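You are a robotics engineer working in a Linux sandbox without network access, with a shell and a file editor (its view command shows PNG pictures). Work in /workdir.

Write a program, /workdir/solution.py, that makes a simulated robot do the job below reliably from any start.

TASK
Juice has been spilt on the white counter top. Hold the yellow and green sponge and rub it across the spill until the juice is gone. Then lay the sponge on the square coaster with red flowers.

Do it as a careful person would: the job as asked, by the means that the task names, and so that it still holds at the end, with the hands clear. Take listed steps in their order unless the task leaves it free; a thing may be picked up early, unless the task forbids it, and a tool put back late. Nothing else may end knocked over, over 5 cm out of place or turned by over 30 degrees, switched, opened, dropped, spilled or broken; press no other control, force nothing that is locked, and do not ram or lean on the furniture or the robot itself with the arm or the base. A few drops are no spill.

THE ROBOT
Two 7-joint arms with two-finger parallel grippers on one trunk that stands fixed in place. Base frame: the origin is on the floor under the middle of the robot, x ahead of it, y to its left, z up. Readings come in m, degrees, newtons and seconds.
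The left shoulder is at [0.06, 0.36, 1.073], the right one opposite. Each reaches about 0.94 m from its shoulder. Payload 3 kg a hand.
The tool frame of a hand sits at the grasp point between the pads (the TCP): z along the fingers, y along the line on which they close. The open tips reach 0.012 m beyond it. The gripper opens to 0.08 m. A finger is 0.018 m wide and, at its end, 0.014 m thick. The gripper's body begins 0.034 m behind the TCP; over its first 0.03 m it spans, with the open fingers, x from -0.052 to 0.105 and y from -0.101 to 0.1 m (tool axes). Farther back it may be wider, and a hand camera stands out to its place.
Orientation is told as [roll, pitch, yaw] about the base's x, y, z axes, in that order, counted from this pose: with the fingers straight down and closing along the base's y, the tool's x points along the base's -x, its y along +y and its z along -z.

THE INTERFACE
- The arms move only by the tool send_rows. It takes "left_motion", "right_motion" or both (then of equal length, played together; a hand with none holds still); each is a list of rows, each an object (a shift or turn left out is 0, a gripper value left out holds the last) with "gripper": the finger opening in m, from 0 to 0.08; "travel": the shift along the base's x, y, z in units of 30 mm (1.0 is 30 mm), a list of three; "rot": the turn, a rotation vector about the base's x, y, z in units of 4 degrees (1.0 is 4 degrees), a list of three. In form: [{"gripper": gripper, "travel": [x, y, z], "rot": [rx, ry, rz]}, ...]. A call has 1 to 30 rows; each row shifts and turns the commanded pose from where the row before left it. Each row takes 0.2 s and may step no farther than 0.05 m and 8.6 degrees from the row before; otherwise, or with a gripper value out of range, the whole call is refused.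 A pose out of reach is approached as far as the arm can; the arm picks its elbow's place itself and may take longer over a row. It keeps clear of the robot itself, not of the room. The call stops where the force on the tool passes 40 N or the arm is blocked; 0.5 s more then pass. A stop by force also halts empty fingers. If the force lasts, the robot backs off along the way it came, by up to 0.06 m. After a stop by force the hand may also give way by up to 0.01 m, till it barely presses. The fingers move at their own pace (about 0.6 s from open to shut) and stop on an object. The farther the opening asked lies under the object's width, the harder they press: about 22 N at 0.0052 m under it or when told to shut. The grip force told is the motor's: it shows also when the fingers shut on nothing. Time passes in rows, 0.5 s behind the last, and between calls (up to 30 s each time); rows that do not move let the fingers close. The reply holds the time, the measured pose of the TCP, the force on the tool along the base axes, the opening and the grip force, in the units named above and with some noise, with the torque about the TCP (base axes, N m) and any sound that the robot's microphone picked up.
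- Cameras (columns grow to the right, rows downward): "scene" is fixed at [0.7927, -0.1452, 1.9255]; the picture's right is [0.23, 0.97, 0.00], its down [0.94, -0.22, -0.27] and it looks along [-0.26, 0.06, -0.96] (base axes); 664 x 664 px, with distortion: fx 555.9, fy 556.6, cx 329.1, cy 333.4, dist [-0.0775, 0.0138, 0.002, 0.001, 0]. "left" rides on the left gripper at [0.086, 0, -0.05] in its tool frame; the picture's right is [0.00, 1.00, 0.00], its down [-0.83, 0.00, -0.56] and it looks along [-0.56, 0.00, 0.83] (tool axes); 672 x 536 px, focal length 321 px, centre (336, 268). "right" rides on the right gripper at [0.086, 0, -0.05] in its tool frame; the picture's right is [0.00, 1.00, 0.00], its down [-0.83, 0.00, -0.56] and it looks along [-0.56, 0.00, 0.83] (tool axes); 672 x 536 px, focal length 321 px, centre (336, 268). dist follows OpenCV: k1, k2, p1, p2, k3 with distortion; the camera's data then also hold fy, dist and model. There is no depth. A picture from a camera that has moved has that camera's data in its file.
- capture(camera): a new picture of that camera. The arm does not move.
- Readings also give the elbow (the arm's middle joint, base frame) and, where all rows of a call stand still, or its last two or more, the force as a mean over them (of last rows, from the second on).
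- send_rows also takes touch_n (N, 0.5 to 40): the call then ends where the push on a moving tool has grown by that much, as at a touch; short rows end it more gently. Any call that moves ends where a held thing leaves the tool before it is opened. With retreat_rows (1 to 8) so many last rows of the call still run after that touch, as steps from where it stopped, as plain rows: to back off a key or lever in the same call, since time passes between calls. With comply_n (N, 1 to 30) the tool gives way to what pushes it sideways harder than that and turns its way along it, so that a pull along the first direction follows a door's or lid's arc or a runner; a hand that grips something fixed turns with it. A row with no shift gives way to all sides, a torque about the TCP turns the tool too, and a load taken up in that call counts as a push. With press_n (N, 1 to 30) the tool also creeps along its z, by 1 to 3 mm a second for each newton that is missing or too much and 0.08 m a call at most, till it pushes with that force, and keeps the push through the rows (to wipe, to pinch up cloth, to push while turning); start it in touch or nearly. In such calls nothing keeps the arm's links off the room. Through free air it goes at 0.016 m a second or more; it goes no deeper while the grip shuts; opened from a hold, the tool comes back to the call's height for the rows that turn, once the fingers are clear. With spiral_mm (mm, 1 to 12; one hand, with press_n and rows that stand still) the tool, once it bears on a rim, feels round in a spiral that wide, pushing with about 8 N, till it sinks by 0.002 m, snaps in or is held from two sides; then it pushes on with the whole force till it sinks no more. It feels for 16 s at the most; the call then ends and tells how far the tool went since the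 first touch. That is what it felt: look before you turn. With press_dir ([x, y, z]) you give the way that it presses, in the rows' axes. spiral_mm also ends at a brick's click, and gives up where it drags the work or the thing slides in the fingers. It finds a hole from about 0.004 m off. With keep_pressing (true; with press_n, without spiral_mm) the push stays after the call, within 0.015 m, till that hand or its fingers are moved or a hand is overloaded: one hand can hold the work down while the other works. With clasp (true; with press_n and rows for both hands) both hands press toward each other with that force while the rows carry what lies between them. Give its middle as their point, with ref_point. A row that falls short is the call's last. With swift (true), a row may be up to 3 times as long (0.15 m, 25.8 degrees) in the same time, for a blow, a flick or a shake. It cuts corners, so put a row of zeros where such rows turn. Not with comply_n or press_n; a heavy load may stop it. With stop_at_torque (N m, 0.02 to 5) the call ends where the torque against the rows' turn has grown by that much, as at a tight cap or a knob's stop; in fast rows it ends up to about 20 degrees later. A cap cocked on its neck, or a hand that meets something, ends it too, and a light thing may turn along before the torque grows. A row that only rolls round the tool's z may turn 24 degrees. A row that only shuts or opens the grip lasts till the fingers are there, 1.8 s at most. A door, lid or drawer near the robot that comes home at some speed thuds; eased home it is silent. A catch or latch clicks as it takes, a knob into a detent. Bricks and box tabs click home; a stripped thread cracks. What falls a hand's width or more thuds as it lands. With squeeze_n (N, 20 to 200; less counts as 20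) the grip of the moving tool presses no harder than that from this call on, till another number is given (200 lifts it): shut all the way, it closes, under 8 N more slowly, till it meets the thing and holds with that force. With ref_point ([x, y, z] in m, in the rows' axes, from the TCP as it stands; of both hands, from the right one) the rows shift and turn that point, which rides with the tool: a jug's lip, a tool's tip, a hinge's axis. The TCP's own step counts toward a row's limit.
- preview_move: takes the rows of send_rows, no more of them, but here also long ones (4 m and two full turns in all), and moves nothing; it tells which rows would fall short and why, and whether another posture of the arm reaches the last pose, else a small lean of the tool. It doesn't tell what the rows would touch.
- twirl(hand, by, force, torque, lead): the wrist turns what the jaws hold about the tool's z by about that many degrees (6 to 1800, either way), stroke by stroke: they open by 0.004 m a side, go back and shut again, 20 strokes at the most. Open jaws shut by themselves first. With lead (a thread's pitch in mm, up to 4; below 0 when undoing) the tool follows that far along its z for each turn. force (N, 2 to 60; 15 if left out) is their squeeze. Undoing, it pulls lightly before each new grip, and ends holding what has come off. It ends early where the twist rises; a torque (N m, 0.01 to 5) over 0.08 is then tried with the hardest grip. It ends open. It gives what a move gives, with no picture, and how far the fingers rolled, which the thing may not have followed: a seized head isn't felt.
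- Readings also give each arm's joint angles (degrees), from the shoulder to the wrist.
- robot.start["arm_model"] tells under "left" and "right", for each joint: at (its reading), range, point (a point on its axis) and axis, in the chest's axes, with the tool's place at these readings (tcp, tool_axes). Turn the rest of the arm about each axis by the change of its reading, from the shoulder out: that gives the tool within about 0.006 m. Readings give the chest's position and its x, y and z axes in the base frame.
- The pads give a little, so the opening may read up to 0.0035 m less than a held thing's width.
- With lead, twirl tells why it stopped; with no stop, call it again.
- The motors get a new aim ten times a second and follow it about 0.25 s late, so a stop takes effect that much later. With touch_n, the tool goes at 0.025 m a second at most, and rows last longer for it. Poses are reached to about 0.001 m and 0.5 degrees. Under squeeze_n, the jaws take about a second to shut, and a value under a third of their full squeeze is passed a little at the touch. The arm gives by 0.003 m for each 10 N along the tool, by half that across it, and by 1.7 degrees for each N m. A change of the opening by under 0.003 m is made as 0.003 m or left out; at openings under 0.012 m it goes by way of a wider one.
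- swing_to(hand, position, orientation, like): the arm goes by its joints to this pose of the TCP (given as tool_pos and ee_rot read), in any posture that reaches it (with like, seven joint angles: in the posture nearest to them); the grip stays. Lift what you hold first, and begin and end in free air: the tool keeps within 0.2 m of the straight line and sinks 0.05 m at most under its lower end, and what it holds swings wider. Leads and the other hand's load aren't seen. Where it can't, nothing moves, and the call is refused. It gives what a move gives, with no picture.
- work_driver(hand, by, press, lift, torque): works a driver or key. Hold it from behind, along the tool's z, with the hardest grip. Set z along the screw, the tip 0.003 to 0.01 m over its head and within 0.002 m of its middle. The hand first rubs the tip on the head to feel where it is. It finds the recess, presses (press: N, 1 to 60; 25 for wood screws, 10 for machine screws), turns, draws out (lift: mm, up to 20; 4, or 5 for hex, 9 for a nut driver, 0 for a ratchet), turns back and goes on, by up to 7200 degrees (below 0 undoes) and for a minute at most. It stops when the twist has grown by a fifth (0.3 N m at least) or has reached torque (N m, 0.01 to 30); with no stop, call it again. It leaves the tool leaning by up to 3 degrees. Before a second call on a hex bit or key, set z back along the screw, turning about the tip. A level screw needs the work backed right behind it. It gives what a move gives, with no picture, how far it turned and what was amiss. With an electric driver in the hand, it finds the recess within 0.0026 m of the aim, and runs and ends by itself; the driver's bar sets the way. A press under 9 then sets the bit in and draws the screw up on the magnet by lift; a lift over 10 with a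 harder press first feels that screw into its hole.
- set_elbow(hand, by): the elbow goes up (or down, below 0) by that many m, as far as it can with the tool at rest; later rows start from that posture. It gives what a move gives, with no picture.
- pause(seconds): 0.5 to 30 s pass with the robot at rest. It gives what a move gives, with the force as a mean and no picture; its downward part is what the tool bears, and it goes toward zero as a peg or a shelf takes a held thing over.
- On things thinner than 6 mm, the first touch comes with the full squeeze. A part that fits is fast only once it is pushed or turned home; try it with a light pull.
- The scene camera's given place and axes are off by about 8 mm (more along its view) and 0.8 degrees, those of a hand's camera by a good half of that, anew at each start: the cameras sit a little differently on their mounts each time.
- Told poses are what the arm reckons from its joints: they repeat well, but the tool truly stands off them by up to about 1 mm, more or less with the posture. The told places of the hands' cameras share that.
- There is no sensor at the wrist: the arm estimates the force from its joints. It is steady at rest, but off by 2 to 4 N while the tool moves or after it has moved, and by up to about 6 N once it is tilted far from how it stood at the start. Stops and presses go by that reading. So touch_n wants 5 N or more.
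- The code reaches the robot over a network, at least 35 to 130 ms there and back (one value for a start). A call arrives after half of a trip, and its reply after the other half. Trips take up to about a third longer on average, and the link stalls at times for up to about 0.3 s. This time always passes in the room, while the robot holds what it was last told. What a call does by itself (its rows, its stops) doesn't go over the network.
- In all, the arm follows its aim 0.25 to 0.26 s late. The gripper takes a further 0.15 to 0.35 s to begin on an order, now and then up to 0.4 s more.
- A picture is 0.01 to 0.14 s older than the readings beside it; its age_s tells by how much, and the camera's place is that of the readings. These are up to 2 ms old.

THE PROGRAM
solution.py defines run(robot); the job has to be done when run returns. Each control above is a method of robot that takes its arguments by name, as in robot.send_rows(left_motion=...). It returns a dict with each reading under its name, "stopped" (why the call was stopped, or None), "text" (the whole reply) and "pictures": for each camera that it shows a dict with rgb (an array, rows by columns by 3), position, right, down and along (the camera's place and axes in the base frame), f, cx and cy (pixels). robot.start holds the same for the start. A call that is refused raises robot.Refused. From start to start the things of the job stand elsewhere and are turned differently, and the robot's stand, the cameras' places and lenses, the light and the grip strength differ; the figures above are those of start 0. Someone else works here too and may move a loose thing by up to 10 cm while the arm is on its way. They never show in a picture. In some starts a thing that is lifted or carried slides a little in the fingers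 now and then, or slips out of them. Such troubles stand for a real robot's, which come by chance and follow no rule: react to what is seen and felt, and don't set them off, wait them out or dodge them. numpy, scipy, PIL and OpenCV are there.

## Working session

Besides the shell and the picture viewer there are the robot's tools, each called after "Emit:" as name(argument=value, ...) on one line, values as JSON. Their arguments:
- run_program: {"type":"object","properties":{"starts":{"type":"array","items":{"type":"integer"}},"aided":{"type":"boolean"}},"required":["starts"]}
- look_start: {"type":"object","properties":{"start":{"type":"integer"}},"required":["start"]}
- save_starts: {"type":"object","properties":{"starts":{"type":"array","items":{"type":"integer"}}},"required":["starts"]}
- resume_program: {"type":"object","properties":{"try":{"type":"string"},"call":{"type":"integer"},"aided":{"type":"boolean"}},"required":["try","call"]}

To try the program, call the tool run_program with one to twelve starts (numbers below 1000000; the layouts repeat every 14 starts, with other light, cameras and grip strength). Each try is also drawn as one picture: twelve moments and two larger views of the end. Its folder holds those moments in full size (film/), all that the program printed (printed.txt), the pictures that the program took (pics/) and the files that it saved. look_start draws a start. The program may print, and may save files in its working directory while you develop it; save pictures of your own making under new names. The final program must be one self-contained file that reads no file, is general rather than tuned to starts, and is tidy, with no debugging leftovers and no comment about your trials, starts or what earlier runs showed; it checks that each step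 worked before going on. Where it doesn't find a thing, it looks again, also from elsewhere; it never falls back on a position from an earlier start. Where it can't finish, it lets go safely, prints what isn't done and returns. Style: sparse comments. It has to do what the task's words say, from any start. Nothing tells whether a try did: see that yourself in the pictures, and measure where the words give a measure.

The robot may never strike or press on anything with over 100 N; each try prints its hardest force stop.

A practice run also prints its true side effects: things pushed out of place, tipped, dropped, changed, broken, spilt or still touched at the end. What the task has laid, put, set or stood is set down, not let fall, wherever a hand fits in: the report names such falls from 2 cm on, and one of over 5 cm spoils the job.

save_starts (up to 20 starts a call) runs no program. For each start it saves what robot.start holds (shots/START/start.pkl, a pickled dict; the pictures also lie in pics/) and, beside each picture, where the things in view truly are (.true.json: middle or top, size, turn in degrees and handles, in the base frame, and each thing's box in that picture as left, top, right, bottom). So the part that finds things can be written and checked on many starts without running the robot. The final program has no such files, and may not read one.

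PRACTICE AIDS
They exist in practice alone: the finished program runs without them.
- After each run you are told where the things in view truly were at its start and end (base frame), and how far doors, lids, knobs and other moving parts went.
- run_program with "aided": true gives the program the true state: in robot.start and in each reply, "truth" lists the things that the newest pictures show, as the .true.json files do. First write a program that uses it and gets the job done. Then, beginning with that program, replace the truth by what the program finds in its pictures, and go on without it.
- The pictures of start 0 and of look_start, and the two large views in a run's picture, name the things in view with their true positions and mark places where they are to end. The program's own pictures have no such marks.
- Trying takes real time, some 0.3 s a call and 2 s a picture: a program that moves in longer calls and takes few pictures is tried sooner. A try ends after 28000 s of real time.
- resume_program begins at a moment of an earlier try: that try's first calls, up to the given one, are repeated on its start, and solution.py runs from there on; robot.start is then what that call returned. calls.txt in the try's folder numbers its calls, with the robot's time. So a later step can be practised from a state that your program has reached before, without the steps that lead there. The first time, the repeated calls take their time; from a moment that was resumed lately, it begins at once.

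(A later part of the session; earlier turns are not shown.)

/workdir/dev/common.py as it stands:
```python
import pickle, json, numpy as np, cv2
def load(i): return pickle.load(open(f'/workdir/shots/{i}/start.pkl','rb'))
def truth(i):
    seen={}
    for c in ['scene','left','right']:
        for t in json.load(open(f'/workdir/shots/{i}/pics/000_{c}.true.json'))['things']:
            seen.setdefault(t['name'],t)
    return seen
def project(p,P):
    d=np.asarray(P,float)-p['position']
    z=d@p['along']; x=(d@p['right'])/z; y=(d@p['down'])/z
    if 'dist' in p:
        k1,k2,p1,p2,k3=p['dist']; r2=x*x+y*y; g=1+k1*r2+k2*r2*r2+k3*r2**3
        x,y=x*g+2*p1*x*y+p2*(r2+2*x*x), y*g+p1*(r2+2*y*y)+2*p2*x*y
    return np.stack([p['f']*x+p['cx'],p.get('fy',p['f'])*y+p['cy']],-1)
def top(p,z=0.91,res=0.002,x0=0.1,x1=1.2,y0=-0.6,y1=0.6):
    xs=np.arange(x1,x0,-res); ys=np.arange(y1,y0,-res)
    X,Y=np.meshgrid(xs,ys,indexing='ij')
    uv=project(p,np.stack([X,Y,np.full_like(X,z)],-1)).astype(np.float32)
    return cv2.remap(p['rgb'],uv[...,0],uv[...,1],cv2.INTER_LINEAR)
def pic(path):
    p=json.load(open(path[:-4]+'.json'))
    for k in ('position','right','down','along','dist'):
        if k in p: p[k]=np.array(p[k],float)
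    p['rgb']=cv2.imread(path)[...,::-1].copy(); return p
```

View /tmp/m.png

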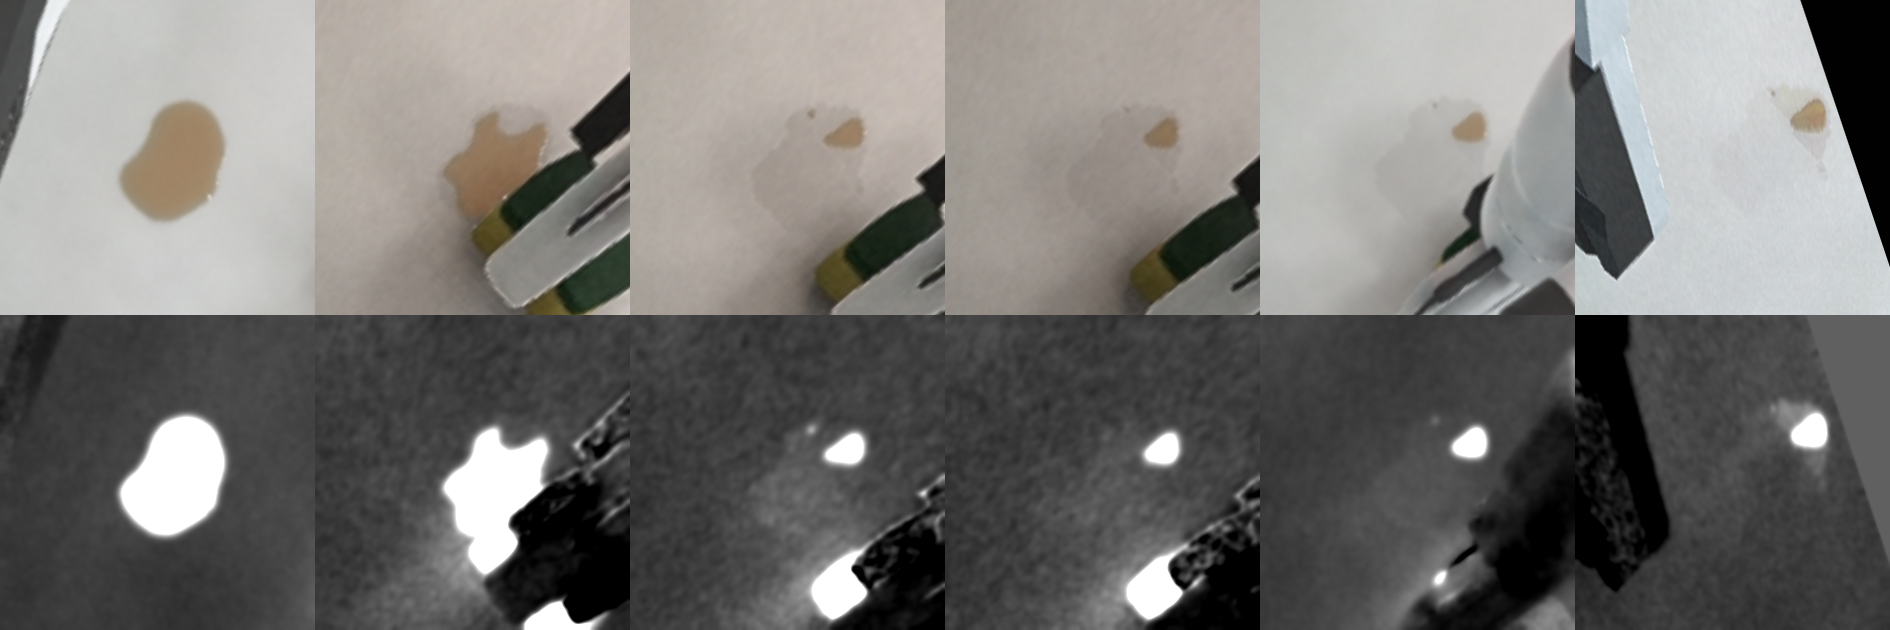

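Emit:
save_starts(starts=[14,15,16,17,18,19,20,21,22,23,24,25,26,27,28,29,30,31,32,33])

```text
shots/14: start.pkl, pics/000_scene.true.json, pics/000_right.true.json, pics/000_left.true.json
shots/15: start.pkl, pics/000_scene.true.json, pics/000_right.true.json, pics/000_left.true.json
shots/16: start.pkl, pics/000_scene.true.json, pics/000_right.true.json, pics/000_left.true.json
shots/17: start.pkl, pics/000_scene.true.json, pics/000_right.true.json, pics/000_left.true.json
shots/18: start.pkl, pics/000_scene.true.json, pics/000_right.true.json, pics/000_left.true.json
shots/19: start.pkl, pics/000_scene.true.json, pics/000_right.true.json, pics/000_left.true.json
shots/20: start.pkl, pics/000_scene.true.json, pics/000_right.true.json, pics/000_left.true.json
shots/21: start.pkl, pics/000_scene.true.json, pics/000_right.true.json, pics/000_left.true.json
shots/22: start.pkl, pics/000_scene.true.json, pics/000_right.true.json, pics/000_left.true.json
shots/23: start.pkl, pics/000_scene.true.json, pics/000_right.true.json, pics/000_left.true.json
shots/24: start.pkl, pics/000_scene.true.json, pics/000_right.true.json, pics/000_left.true.json
shots/25: start.pkl, pics/000_scene.true.json, pics/000_right.true.json, pics/000_left.true.json
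shots/26: start.pkl, pics/000_scene.true.json, pics/000_right.true.json, pics/000_left.true.json
shots/27: start.pkl, pics/000_scene.true.json, pics/000_right.true.json, pics/000_left.true.json
shots/28: start.pkl, pics/000_scene.true.json, pics/000_right.true.json, pics/000_left.true.json
shots/29: start.pkl, pics/000_scene.true.json, pics/000_right.true.json, pics/000_left.true.json
shots/30: start.pkl, pics/000_scene.true.json, pics/000_right.true.json, pics/000_left.true.json
shots/31: start.pkl, pics/000_scene.true.json, pics/000_right.true.json, pics/000_left.true.json
shots/32: start.pkl, pics/000_scene.true.json, pics/000_right.true.json, pics/000_left.true.json
shots/33: start.pkl, pics/000_scene.true.json, pics/000_right.true.json, pics/000_left.true.json
```

Emit:
save_starts(starts=[34,35,36,37,38,39,40,41,42,43,44,45,46,47,48,49,50,51,52,53])

```text
shots/34: start.pkl, pics/000_scene.true.json, pics/000_right.true.json, pics/000_left.true.json
shots/35: start.pkl, pics/000_scene.true.json, pics/000_right.true.json, pics/000_left.true.json
shots/36: start.pkl, pics/000_scene.true.json, pics/000_right.true.json, pics/000_left.true.json
shots/37: start.pkl, pics/000_scene.true.json, pics/000_right.true.json, pics/000_left.true.json
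shots/38: start.pkl, pics/000_scene.true.json, pics/000_right.true.json, pics/000_left.true.json
shots/39: start.pkl, pics/000_scene.true.json, pics/000_right.true.json, pics/000_left.true.json
shots/40: start.pkl, pics/000_scene.true.json, pics/000_right.true.json, pics/000_left.true.json
shots/41: start.pkl, pics/000_scene.true.json, pics/000_right.true.json, pics/000_left.true.json
shots/42: start.pkl, pics/000_scene.true.json, pics/000_right.true.json, pics/000_left.true.json
shots/43: start.pkl, pics/000_scene.true.json, pics/000_right.true.json, pics/000_left.true.json
shots/44: start.pkl, pics/000_scene.true.json, pics/000_right.true.json, pics/000_left.true.json
shots/45: start.pkl, pics/000_scene.true.json, pics/000_right.true.json, pics/000_left.true.json
shots/46: start.pkl, pics/000_scene.true.json, pics/000_right.true.json, pics/000_left.true.json
shots/47: start.pkl, pics/000_scene.true.json, pics/000_right.true.json, pics/000_left.true.json
shots/48: start.pkl, pics/000_scene.true.json, pics/000_right.true.json, pics/000_left.true.json
shots/49: start.pkl, pics/000_scene.true.json, pics/000_right.true.json, pics/000_left.true.json
shots/50: start.pkl, pics/000_scene.true.json, pics/000_right.true.json, pics/000_left.true.json
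shots/51: start.pkl, pics/000_scene.true.json, pics/000_right.true.json, pics/000_left.true.json
shots/52: start.pkl, pics/000_scene.true.json, pics/000_right.true.json, pics/000_left.true.json
shots/53: start.pkl, pics/000_scene.true.json, pics/000_right.true.json, pics/000_left.true.json
```

```bash
cd /workdir/dev; python3 -c "
from common import *
from scipy import ndimage as ni
np.set_printoptions(precision=3,suppress=True,linewidth=200)
ims=[]
for i in range(14,54):
    d=load(i); t=truth(i); t0=truth(i%14)
    same=np.allclose(t['sponge']['centre'],t0['sponge']['centre'],atol=0.002) and np.allclose(t['floral coaster']['centre'],t0['floral coaster']['centre'],atol=0.002)
    p=d['pictures']['scene']
    if i<24 or not same: print(i,same,p['position'],p['f'],p['rgb'].shape,d['right_tool_pos'])
    im=cv2.resize(p['rgb'][...,::-1],(240,240),interpolation=cv2.INTER_AREA); cv2.putText(im,str(i),(5,20),0,.7,(0,0,255),2); ims.append(im)
cv2.imwrite('/tmp/m.png',np.vstack([np.hstack(ims[k:k+8]) for k in range(0,40,8)]))
C=[]
for i in range(54):
    p=load(i)['pictures']['right']; g=p['rgb'].astype(float).max(2); g=cv2.GaussianBlur(g,(0,0),1)
    w=np.percentile(g,80); m=(g<0.45*w); m[:355]=0; m[490:]=0
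    m=ni.binary_opening(m,np.ones((13,13))); l,n=ni.label(m)
    c=[ (ni.center_of_mass(l==k)[::-1],(l==k).sum()) for k in range(1,n+1)]
    a=[x for x in c if abs(x[0][0]-182)<45 and 2500<x[1]<4800]; b=[x for x in c if abs(x[0][0]-490)<45 and 2500<x[1]<4800]
    if len(a)==1 and len(b)==1: a=np.array(a[0][0]);b=np.array(b[0][0]); C.append([*(a+b)/2,*(b-a)])
C=np.array(C); print(len(C),C.mean(0),C.std(0),C.min(0),C.max(0))
"
```

```text
14 True [ 0.655 -0.023  1.954] 484.4 (664, 664, 3) [0.6118, -0.292, 1.1556]
15 True [ 0.504 -0.23   1.934] 495.1 (664, 664, 3) [0.4727, -0.2912, 1.2035]
16 True [0.282 0.022 1.814] 580.2 (664, 664, 3) [0.5682, -0.2459, 1.2164]
17 True [ 0.669 -0.054  1.806] 646.9 (664, 664, 3) [0.4624, -0.234, 1.1695]
18 True [ 0.61  -0.245  1.913] 528.9 (664, 664, 3) [0.6178, -0.2948, 1.215]
19 True [0.599 0.073 1.849] 590.6 (664, 664, 3) [0.5198, -0.2931, 1.1691]
20 True [ 0.492 -0.172  1.968] 520.3 (664, 664, 3) [0.4869, -0.2495, 1.2056]
21 True [ 0.448 -0.059  1.879] 518.8 (664, 664, 3) [0.4734, -0.2817, 1.169]
22 True [0.239 0.161 1.878] 552.7 (664, 664, 3) [0.5634, -0.2271, 1.1242]
23 True [0.653 0.135 1.793] 655.7 (664, 664, 3) [0.6165, -0.1034, 1.1851]
33 [335.24  412.154 306.469  -0.462] [10.174 10.735 11.192  1.688] [316.73  391.581 283.57   -3.381] [357.405 433.862 327.848   3.071]
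```

View /tmp/m.png

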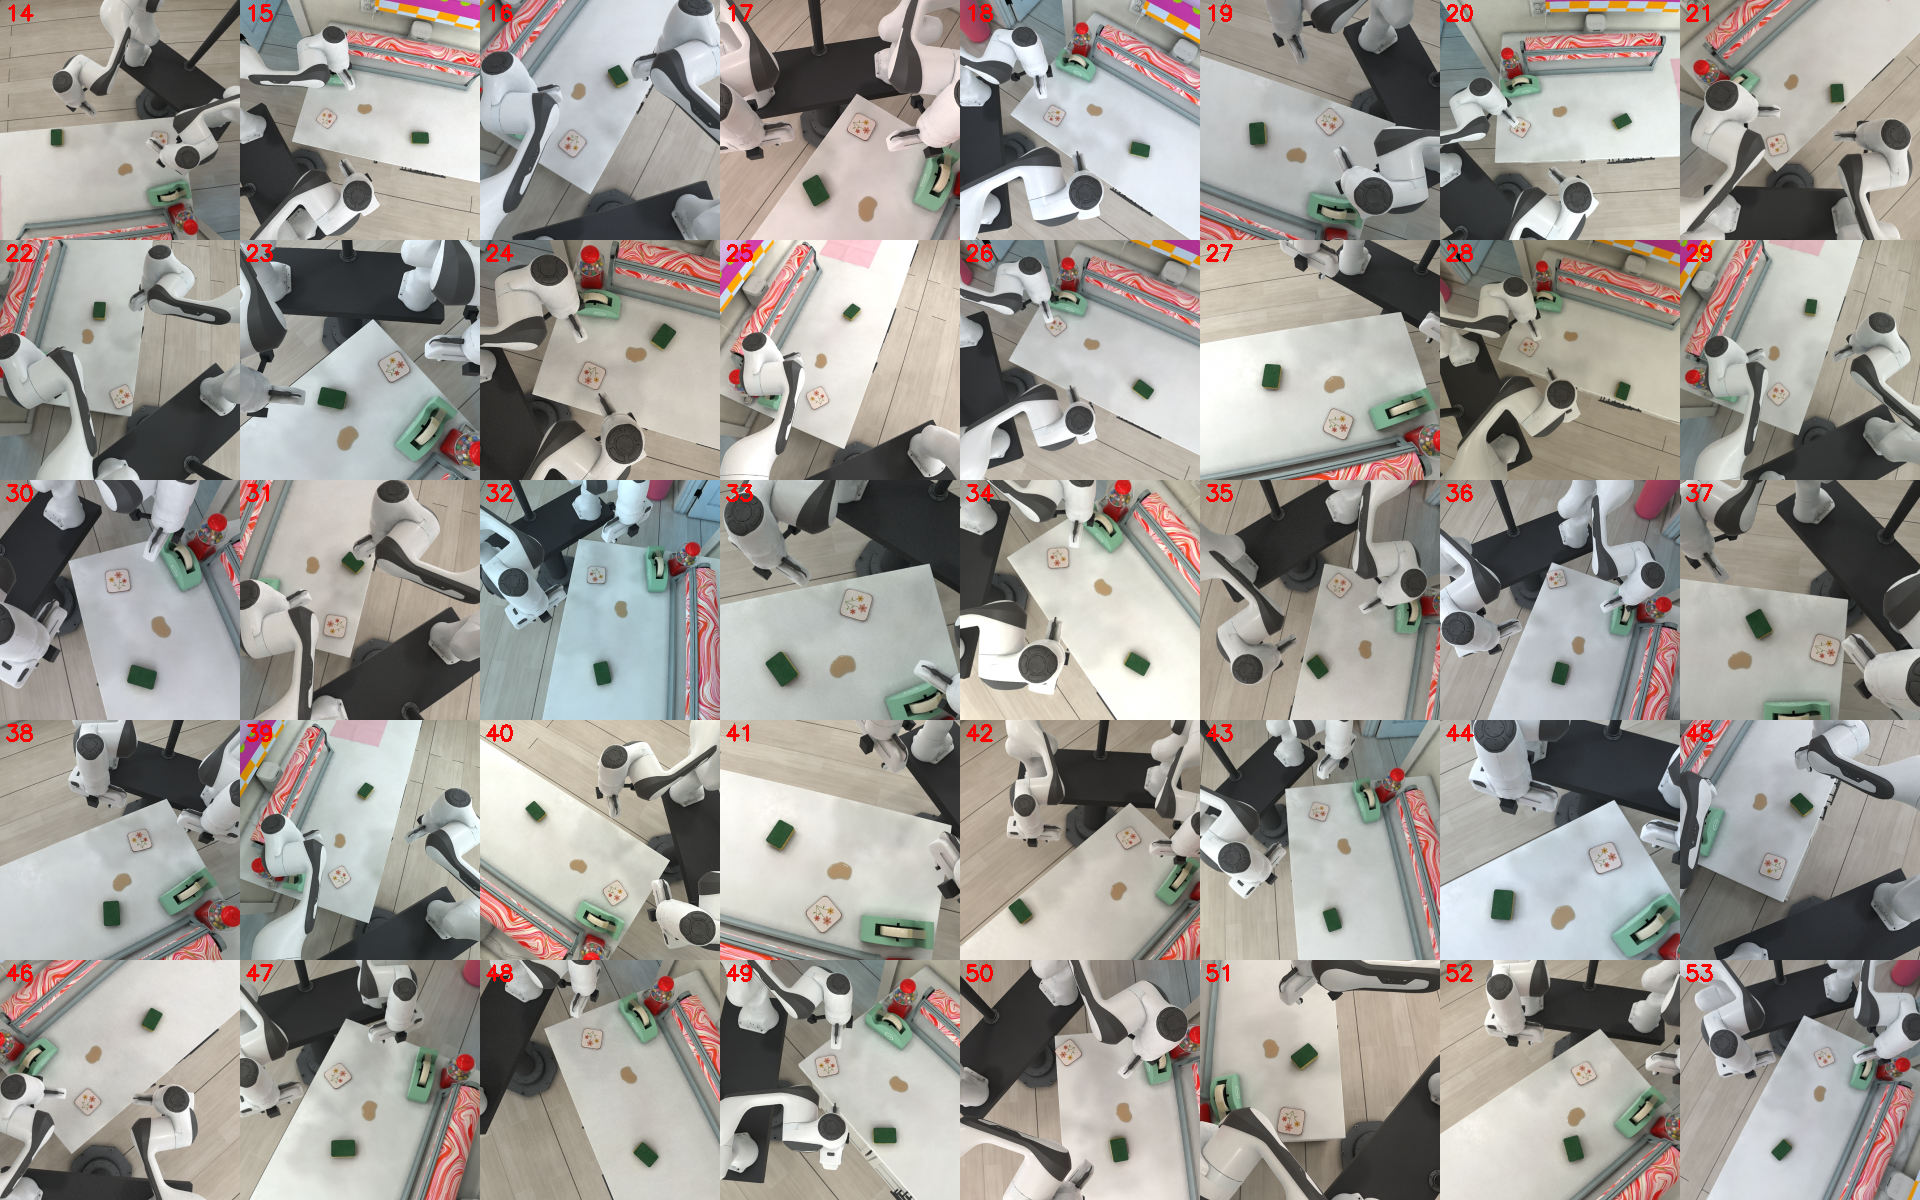

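```bash
cd /workdir/dev; cat > stats.py <<'EOF'
from common import *
np.set_printoptions(precision=2,suppress=True,linewidth=200)
def norm(p):
    im=cv2.GaussianBlur(p['rgb'].astype(np.float32),(0,0),0.8)+2
    l=im.min(2); lo,hi=np.percentile(l,[75,93]); w=np.median(im[(l>=lo)&(l<=hi)],0)
    return im/w,w
S={}
for i in range(54):
    d=load(i); t=truth(i%14)
    off=np.array(t['gumball machine lid']['centre'])-[0.688,0.439,1.107]
    for c,p in d['pictures'].items():
        n,w=norm(p); S.setdefault('white',[]).append(w)
        sp=np.array(t['sponge']['centre'])+[0,0,0.016]
        for name,P in dict(sponge=sp,juice=np.array([0.69,0.07,0.91])+off,counter=np.array([0.78,-0.22,0.91])+off,counter2=np.array([0.58,0.02,0.91])+off,floor=np.array([0.5,-0.5,0.0])).items():
            u,v=project(p,P)
            if 5<u<n.shape[1]-5 and 5<v<(n.shape[0]-5 if c=='scene' else 350) and (P-p['position'])@p['along']>0:
                x=np.median(n[int(v)-2:int(v)+3,int(u)-2:int(u)+3].reshape(-1,3),0)
                S.setdefault(name+'_'+c,[]).append([np.log(x[0]/x[1]),np.log(x[2]/x[1]),x[1]])
for k in sorted(S):
    a=np.array(S[k]); print(k,len(a),*np.percentile(a,[2,15,50,85,98],axis=0))
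rows=[]
for i,c in [(3,'left'),(32,'scene'),(12,'left'),(28,'scene')]:
    n,w=norm(load(i)['pictures'][c]); n=cv2.resize(n,(500,420))
    rg=np.log(n[...,0]/n[...,1]); bg=np.log(n[...,2]/n[...,1])
    cl=np.zeros(n.shape,np.uint8)+128
    cl[(rg<-0.06)&(bg>-0.05)]=(255,128,0); cl[(rg<-0.17)&(bg<-0.05)]=(0,255,0); cl[(rg<-0.3)&(bg<-0.2)&(n[...,1]<0.6)]=(0,90,0); cl[rg>0.3]=(0,0,255); cl[(bg<-0.5)&(abs(rg)<0.2)]=(0,255,255)
    cl[(rg>0.08)&(rg<0.3)&(bg<-0.15)&(bg>-0.5)]=(0,140,255)
    rows.append(np.vstack([(n[...,::-1]*210).clip(0,255).astype(np.uint8),cl]))
cv2.imwrite('/tmp/m.png',np.hstack(rows))
EOF
python3 stats.py
```

```text
counter2_left 53 [-0.02 -0.67  0.43] [-0.01  0.    0.97] [-0.    0.01  1.  ] [0.   0.01 1.05] [0.11 0.01 1.09]
counter2_right 49 [-0.48 -0.37  0.31] [-0.01 -0.01  0.9 ] [-0.    0.    0.96] [0.   0.01 1.  ] [0.01 0.01 1.02]
counter2_scene 54 [-0.36 -0.35  0.36] [-0.01 -0.    0.92] [-0.    0.    0.96] [0.   0.01 1.  ] [0.03 0.01 1.03]
counter_left 18 [-0.16 -0.16  0.63] [-0.02 -0.02  0.96] [-0.    0.    1.07] [0.   0.01 1.14] [0.01 0.01 1.17]
counter_right 26 [-0.01 -0.19  0.82] [-0.01 -0.01  0.94] [-0. -0.  1.] [0.   0.   1.04] [0.05 0.02 1.05]
counter_scene 53 [-0.29 -0.25  0.45] [-0.   -0.01  0.97] [-0.   -0.    1.03] [0.   0.   1.06] [0.01 0.   1.1 ]
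floor_left 54 [-0.01 -0.02  0.82] [-0.01 -0.01  0.93] [-0.    0.    0.98] [0.01 0.01 1.02] [0.07 0.01 1.06]
floor_right 54 [ 0.04 -0.08  0.59] [ 0.04 -0.07  0.79] [ 0.05 -0.06  0.83] [ 0.05 -0.05  0.86] [ 0.07 -0.05  0.89]
floor_scene 54 [-0.01 -0.07  0.29] [-0.   -0.06  0.73] [ 0.04 -0.05  0.84] [0.05 0.   1.01] [0.05 0.02 1.15]
juice_left 48 [ 0.03 -0.24  0.63] [ 0.11 -0.23  0.65] [ 0.15 -0.21  0.67] [ 0.16 -0.17  0.69] [ 0.18 -0.03  0.91]
juice_right 44 [ 0.01 -0.28  0.61] [ 0.05 -0.25  0.63] [ 0.17 -0.22  0.65] [ 0.19 -0.07  0.75] [0.2  0.   0.92]
juice_scene 54 [-0.   -0.26  0.61] [ 0.02 -0.25  0.63] [ 0.14 -0.21  0.66] [ 0.18 -0.04  0.87] [ 0.19 -0.    0.95]
sponge_left 15 [-0.43 -0.32  0.34] [-0.4  -0.31  0.37] [-0.33 -0.26  0.41] [-0.31 -0.22  0.43] [-0.29 -0.22  0.45]
sponge_right 18 [-0.6  -0.43  0.31] [-0.57 -0.42  0.32] [-0.47 -0.36  0.35] [-0.43 -0.31  0.4 ] [-0.41 -0.3   0.41]
sponge_scene 54 [-0.62 -0.46  0.32] [-0.59 -0.43  0.34] [-0.57 -0.42  0.36] [-0.53 -0.39  0.37] [-0.5  -0.37  0.38]
white 162 [170.39 171.35 166.23] [185.96 185.74 181.65] [202.7  205.03 202.13] [222.17 222.44 219.08] [245.3  238.46 238.24]
```

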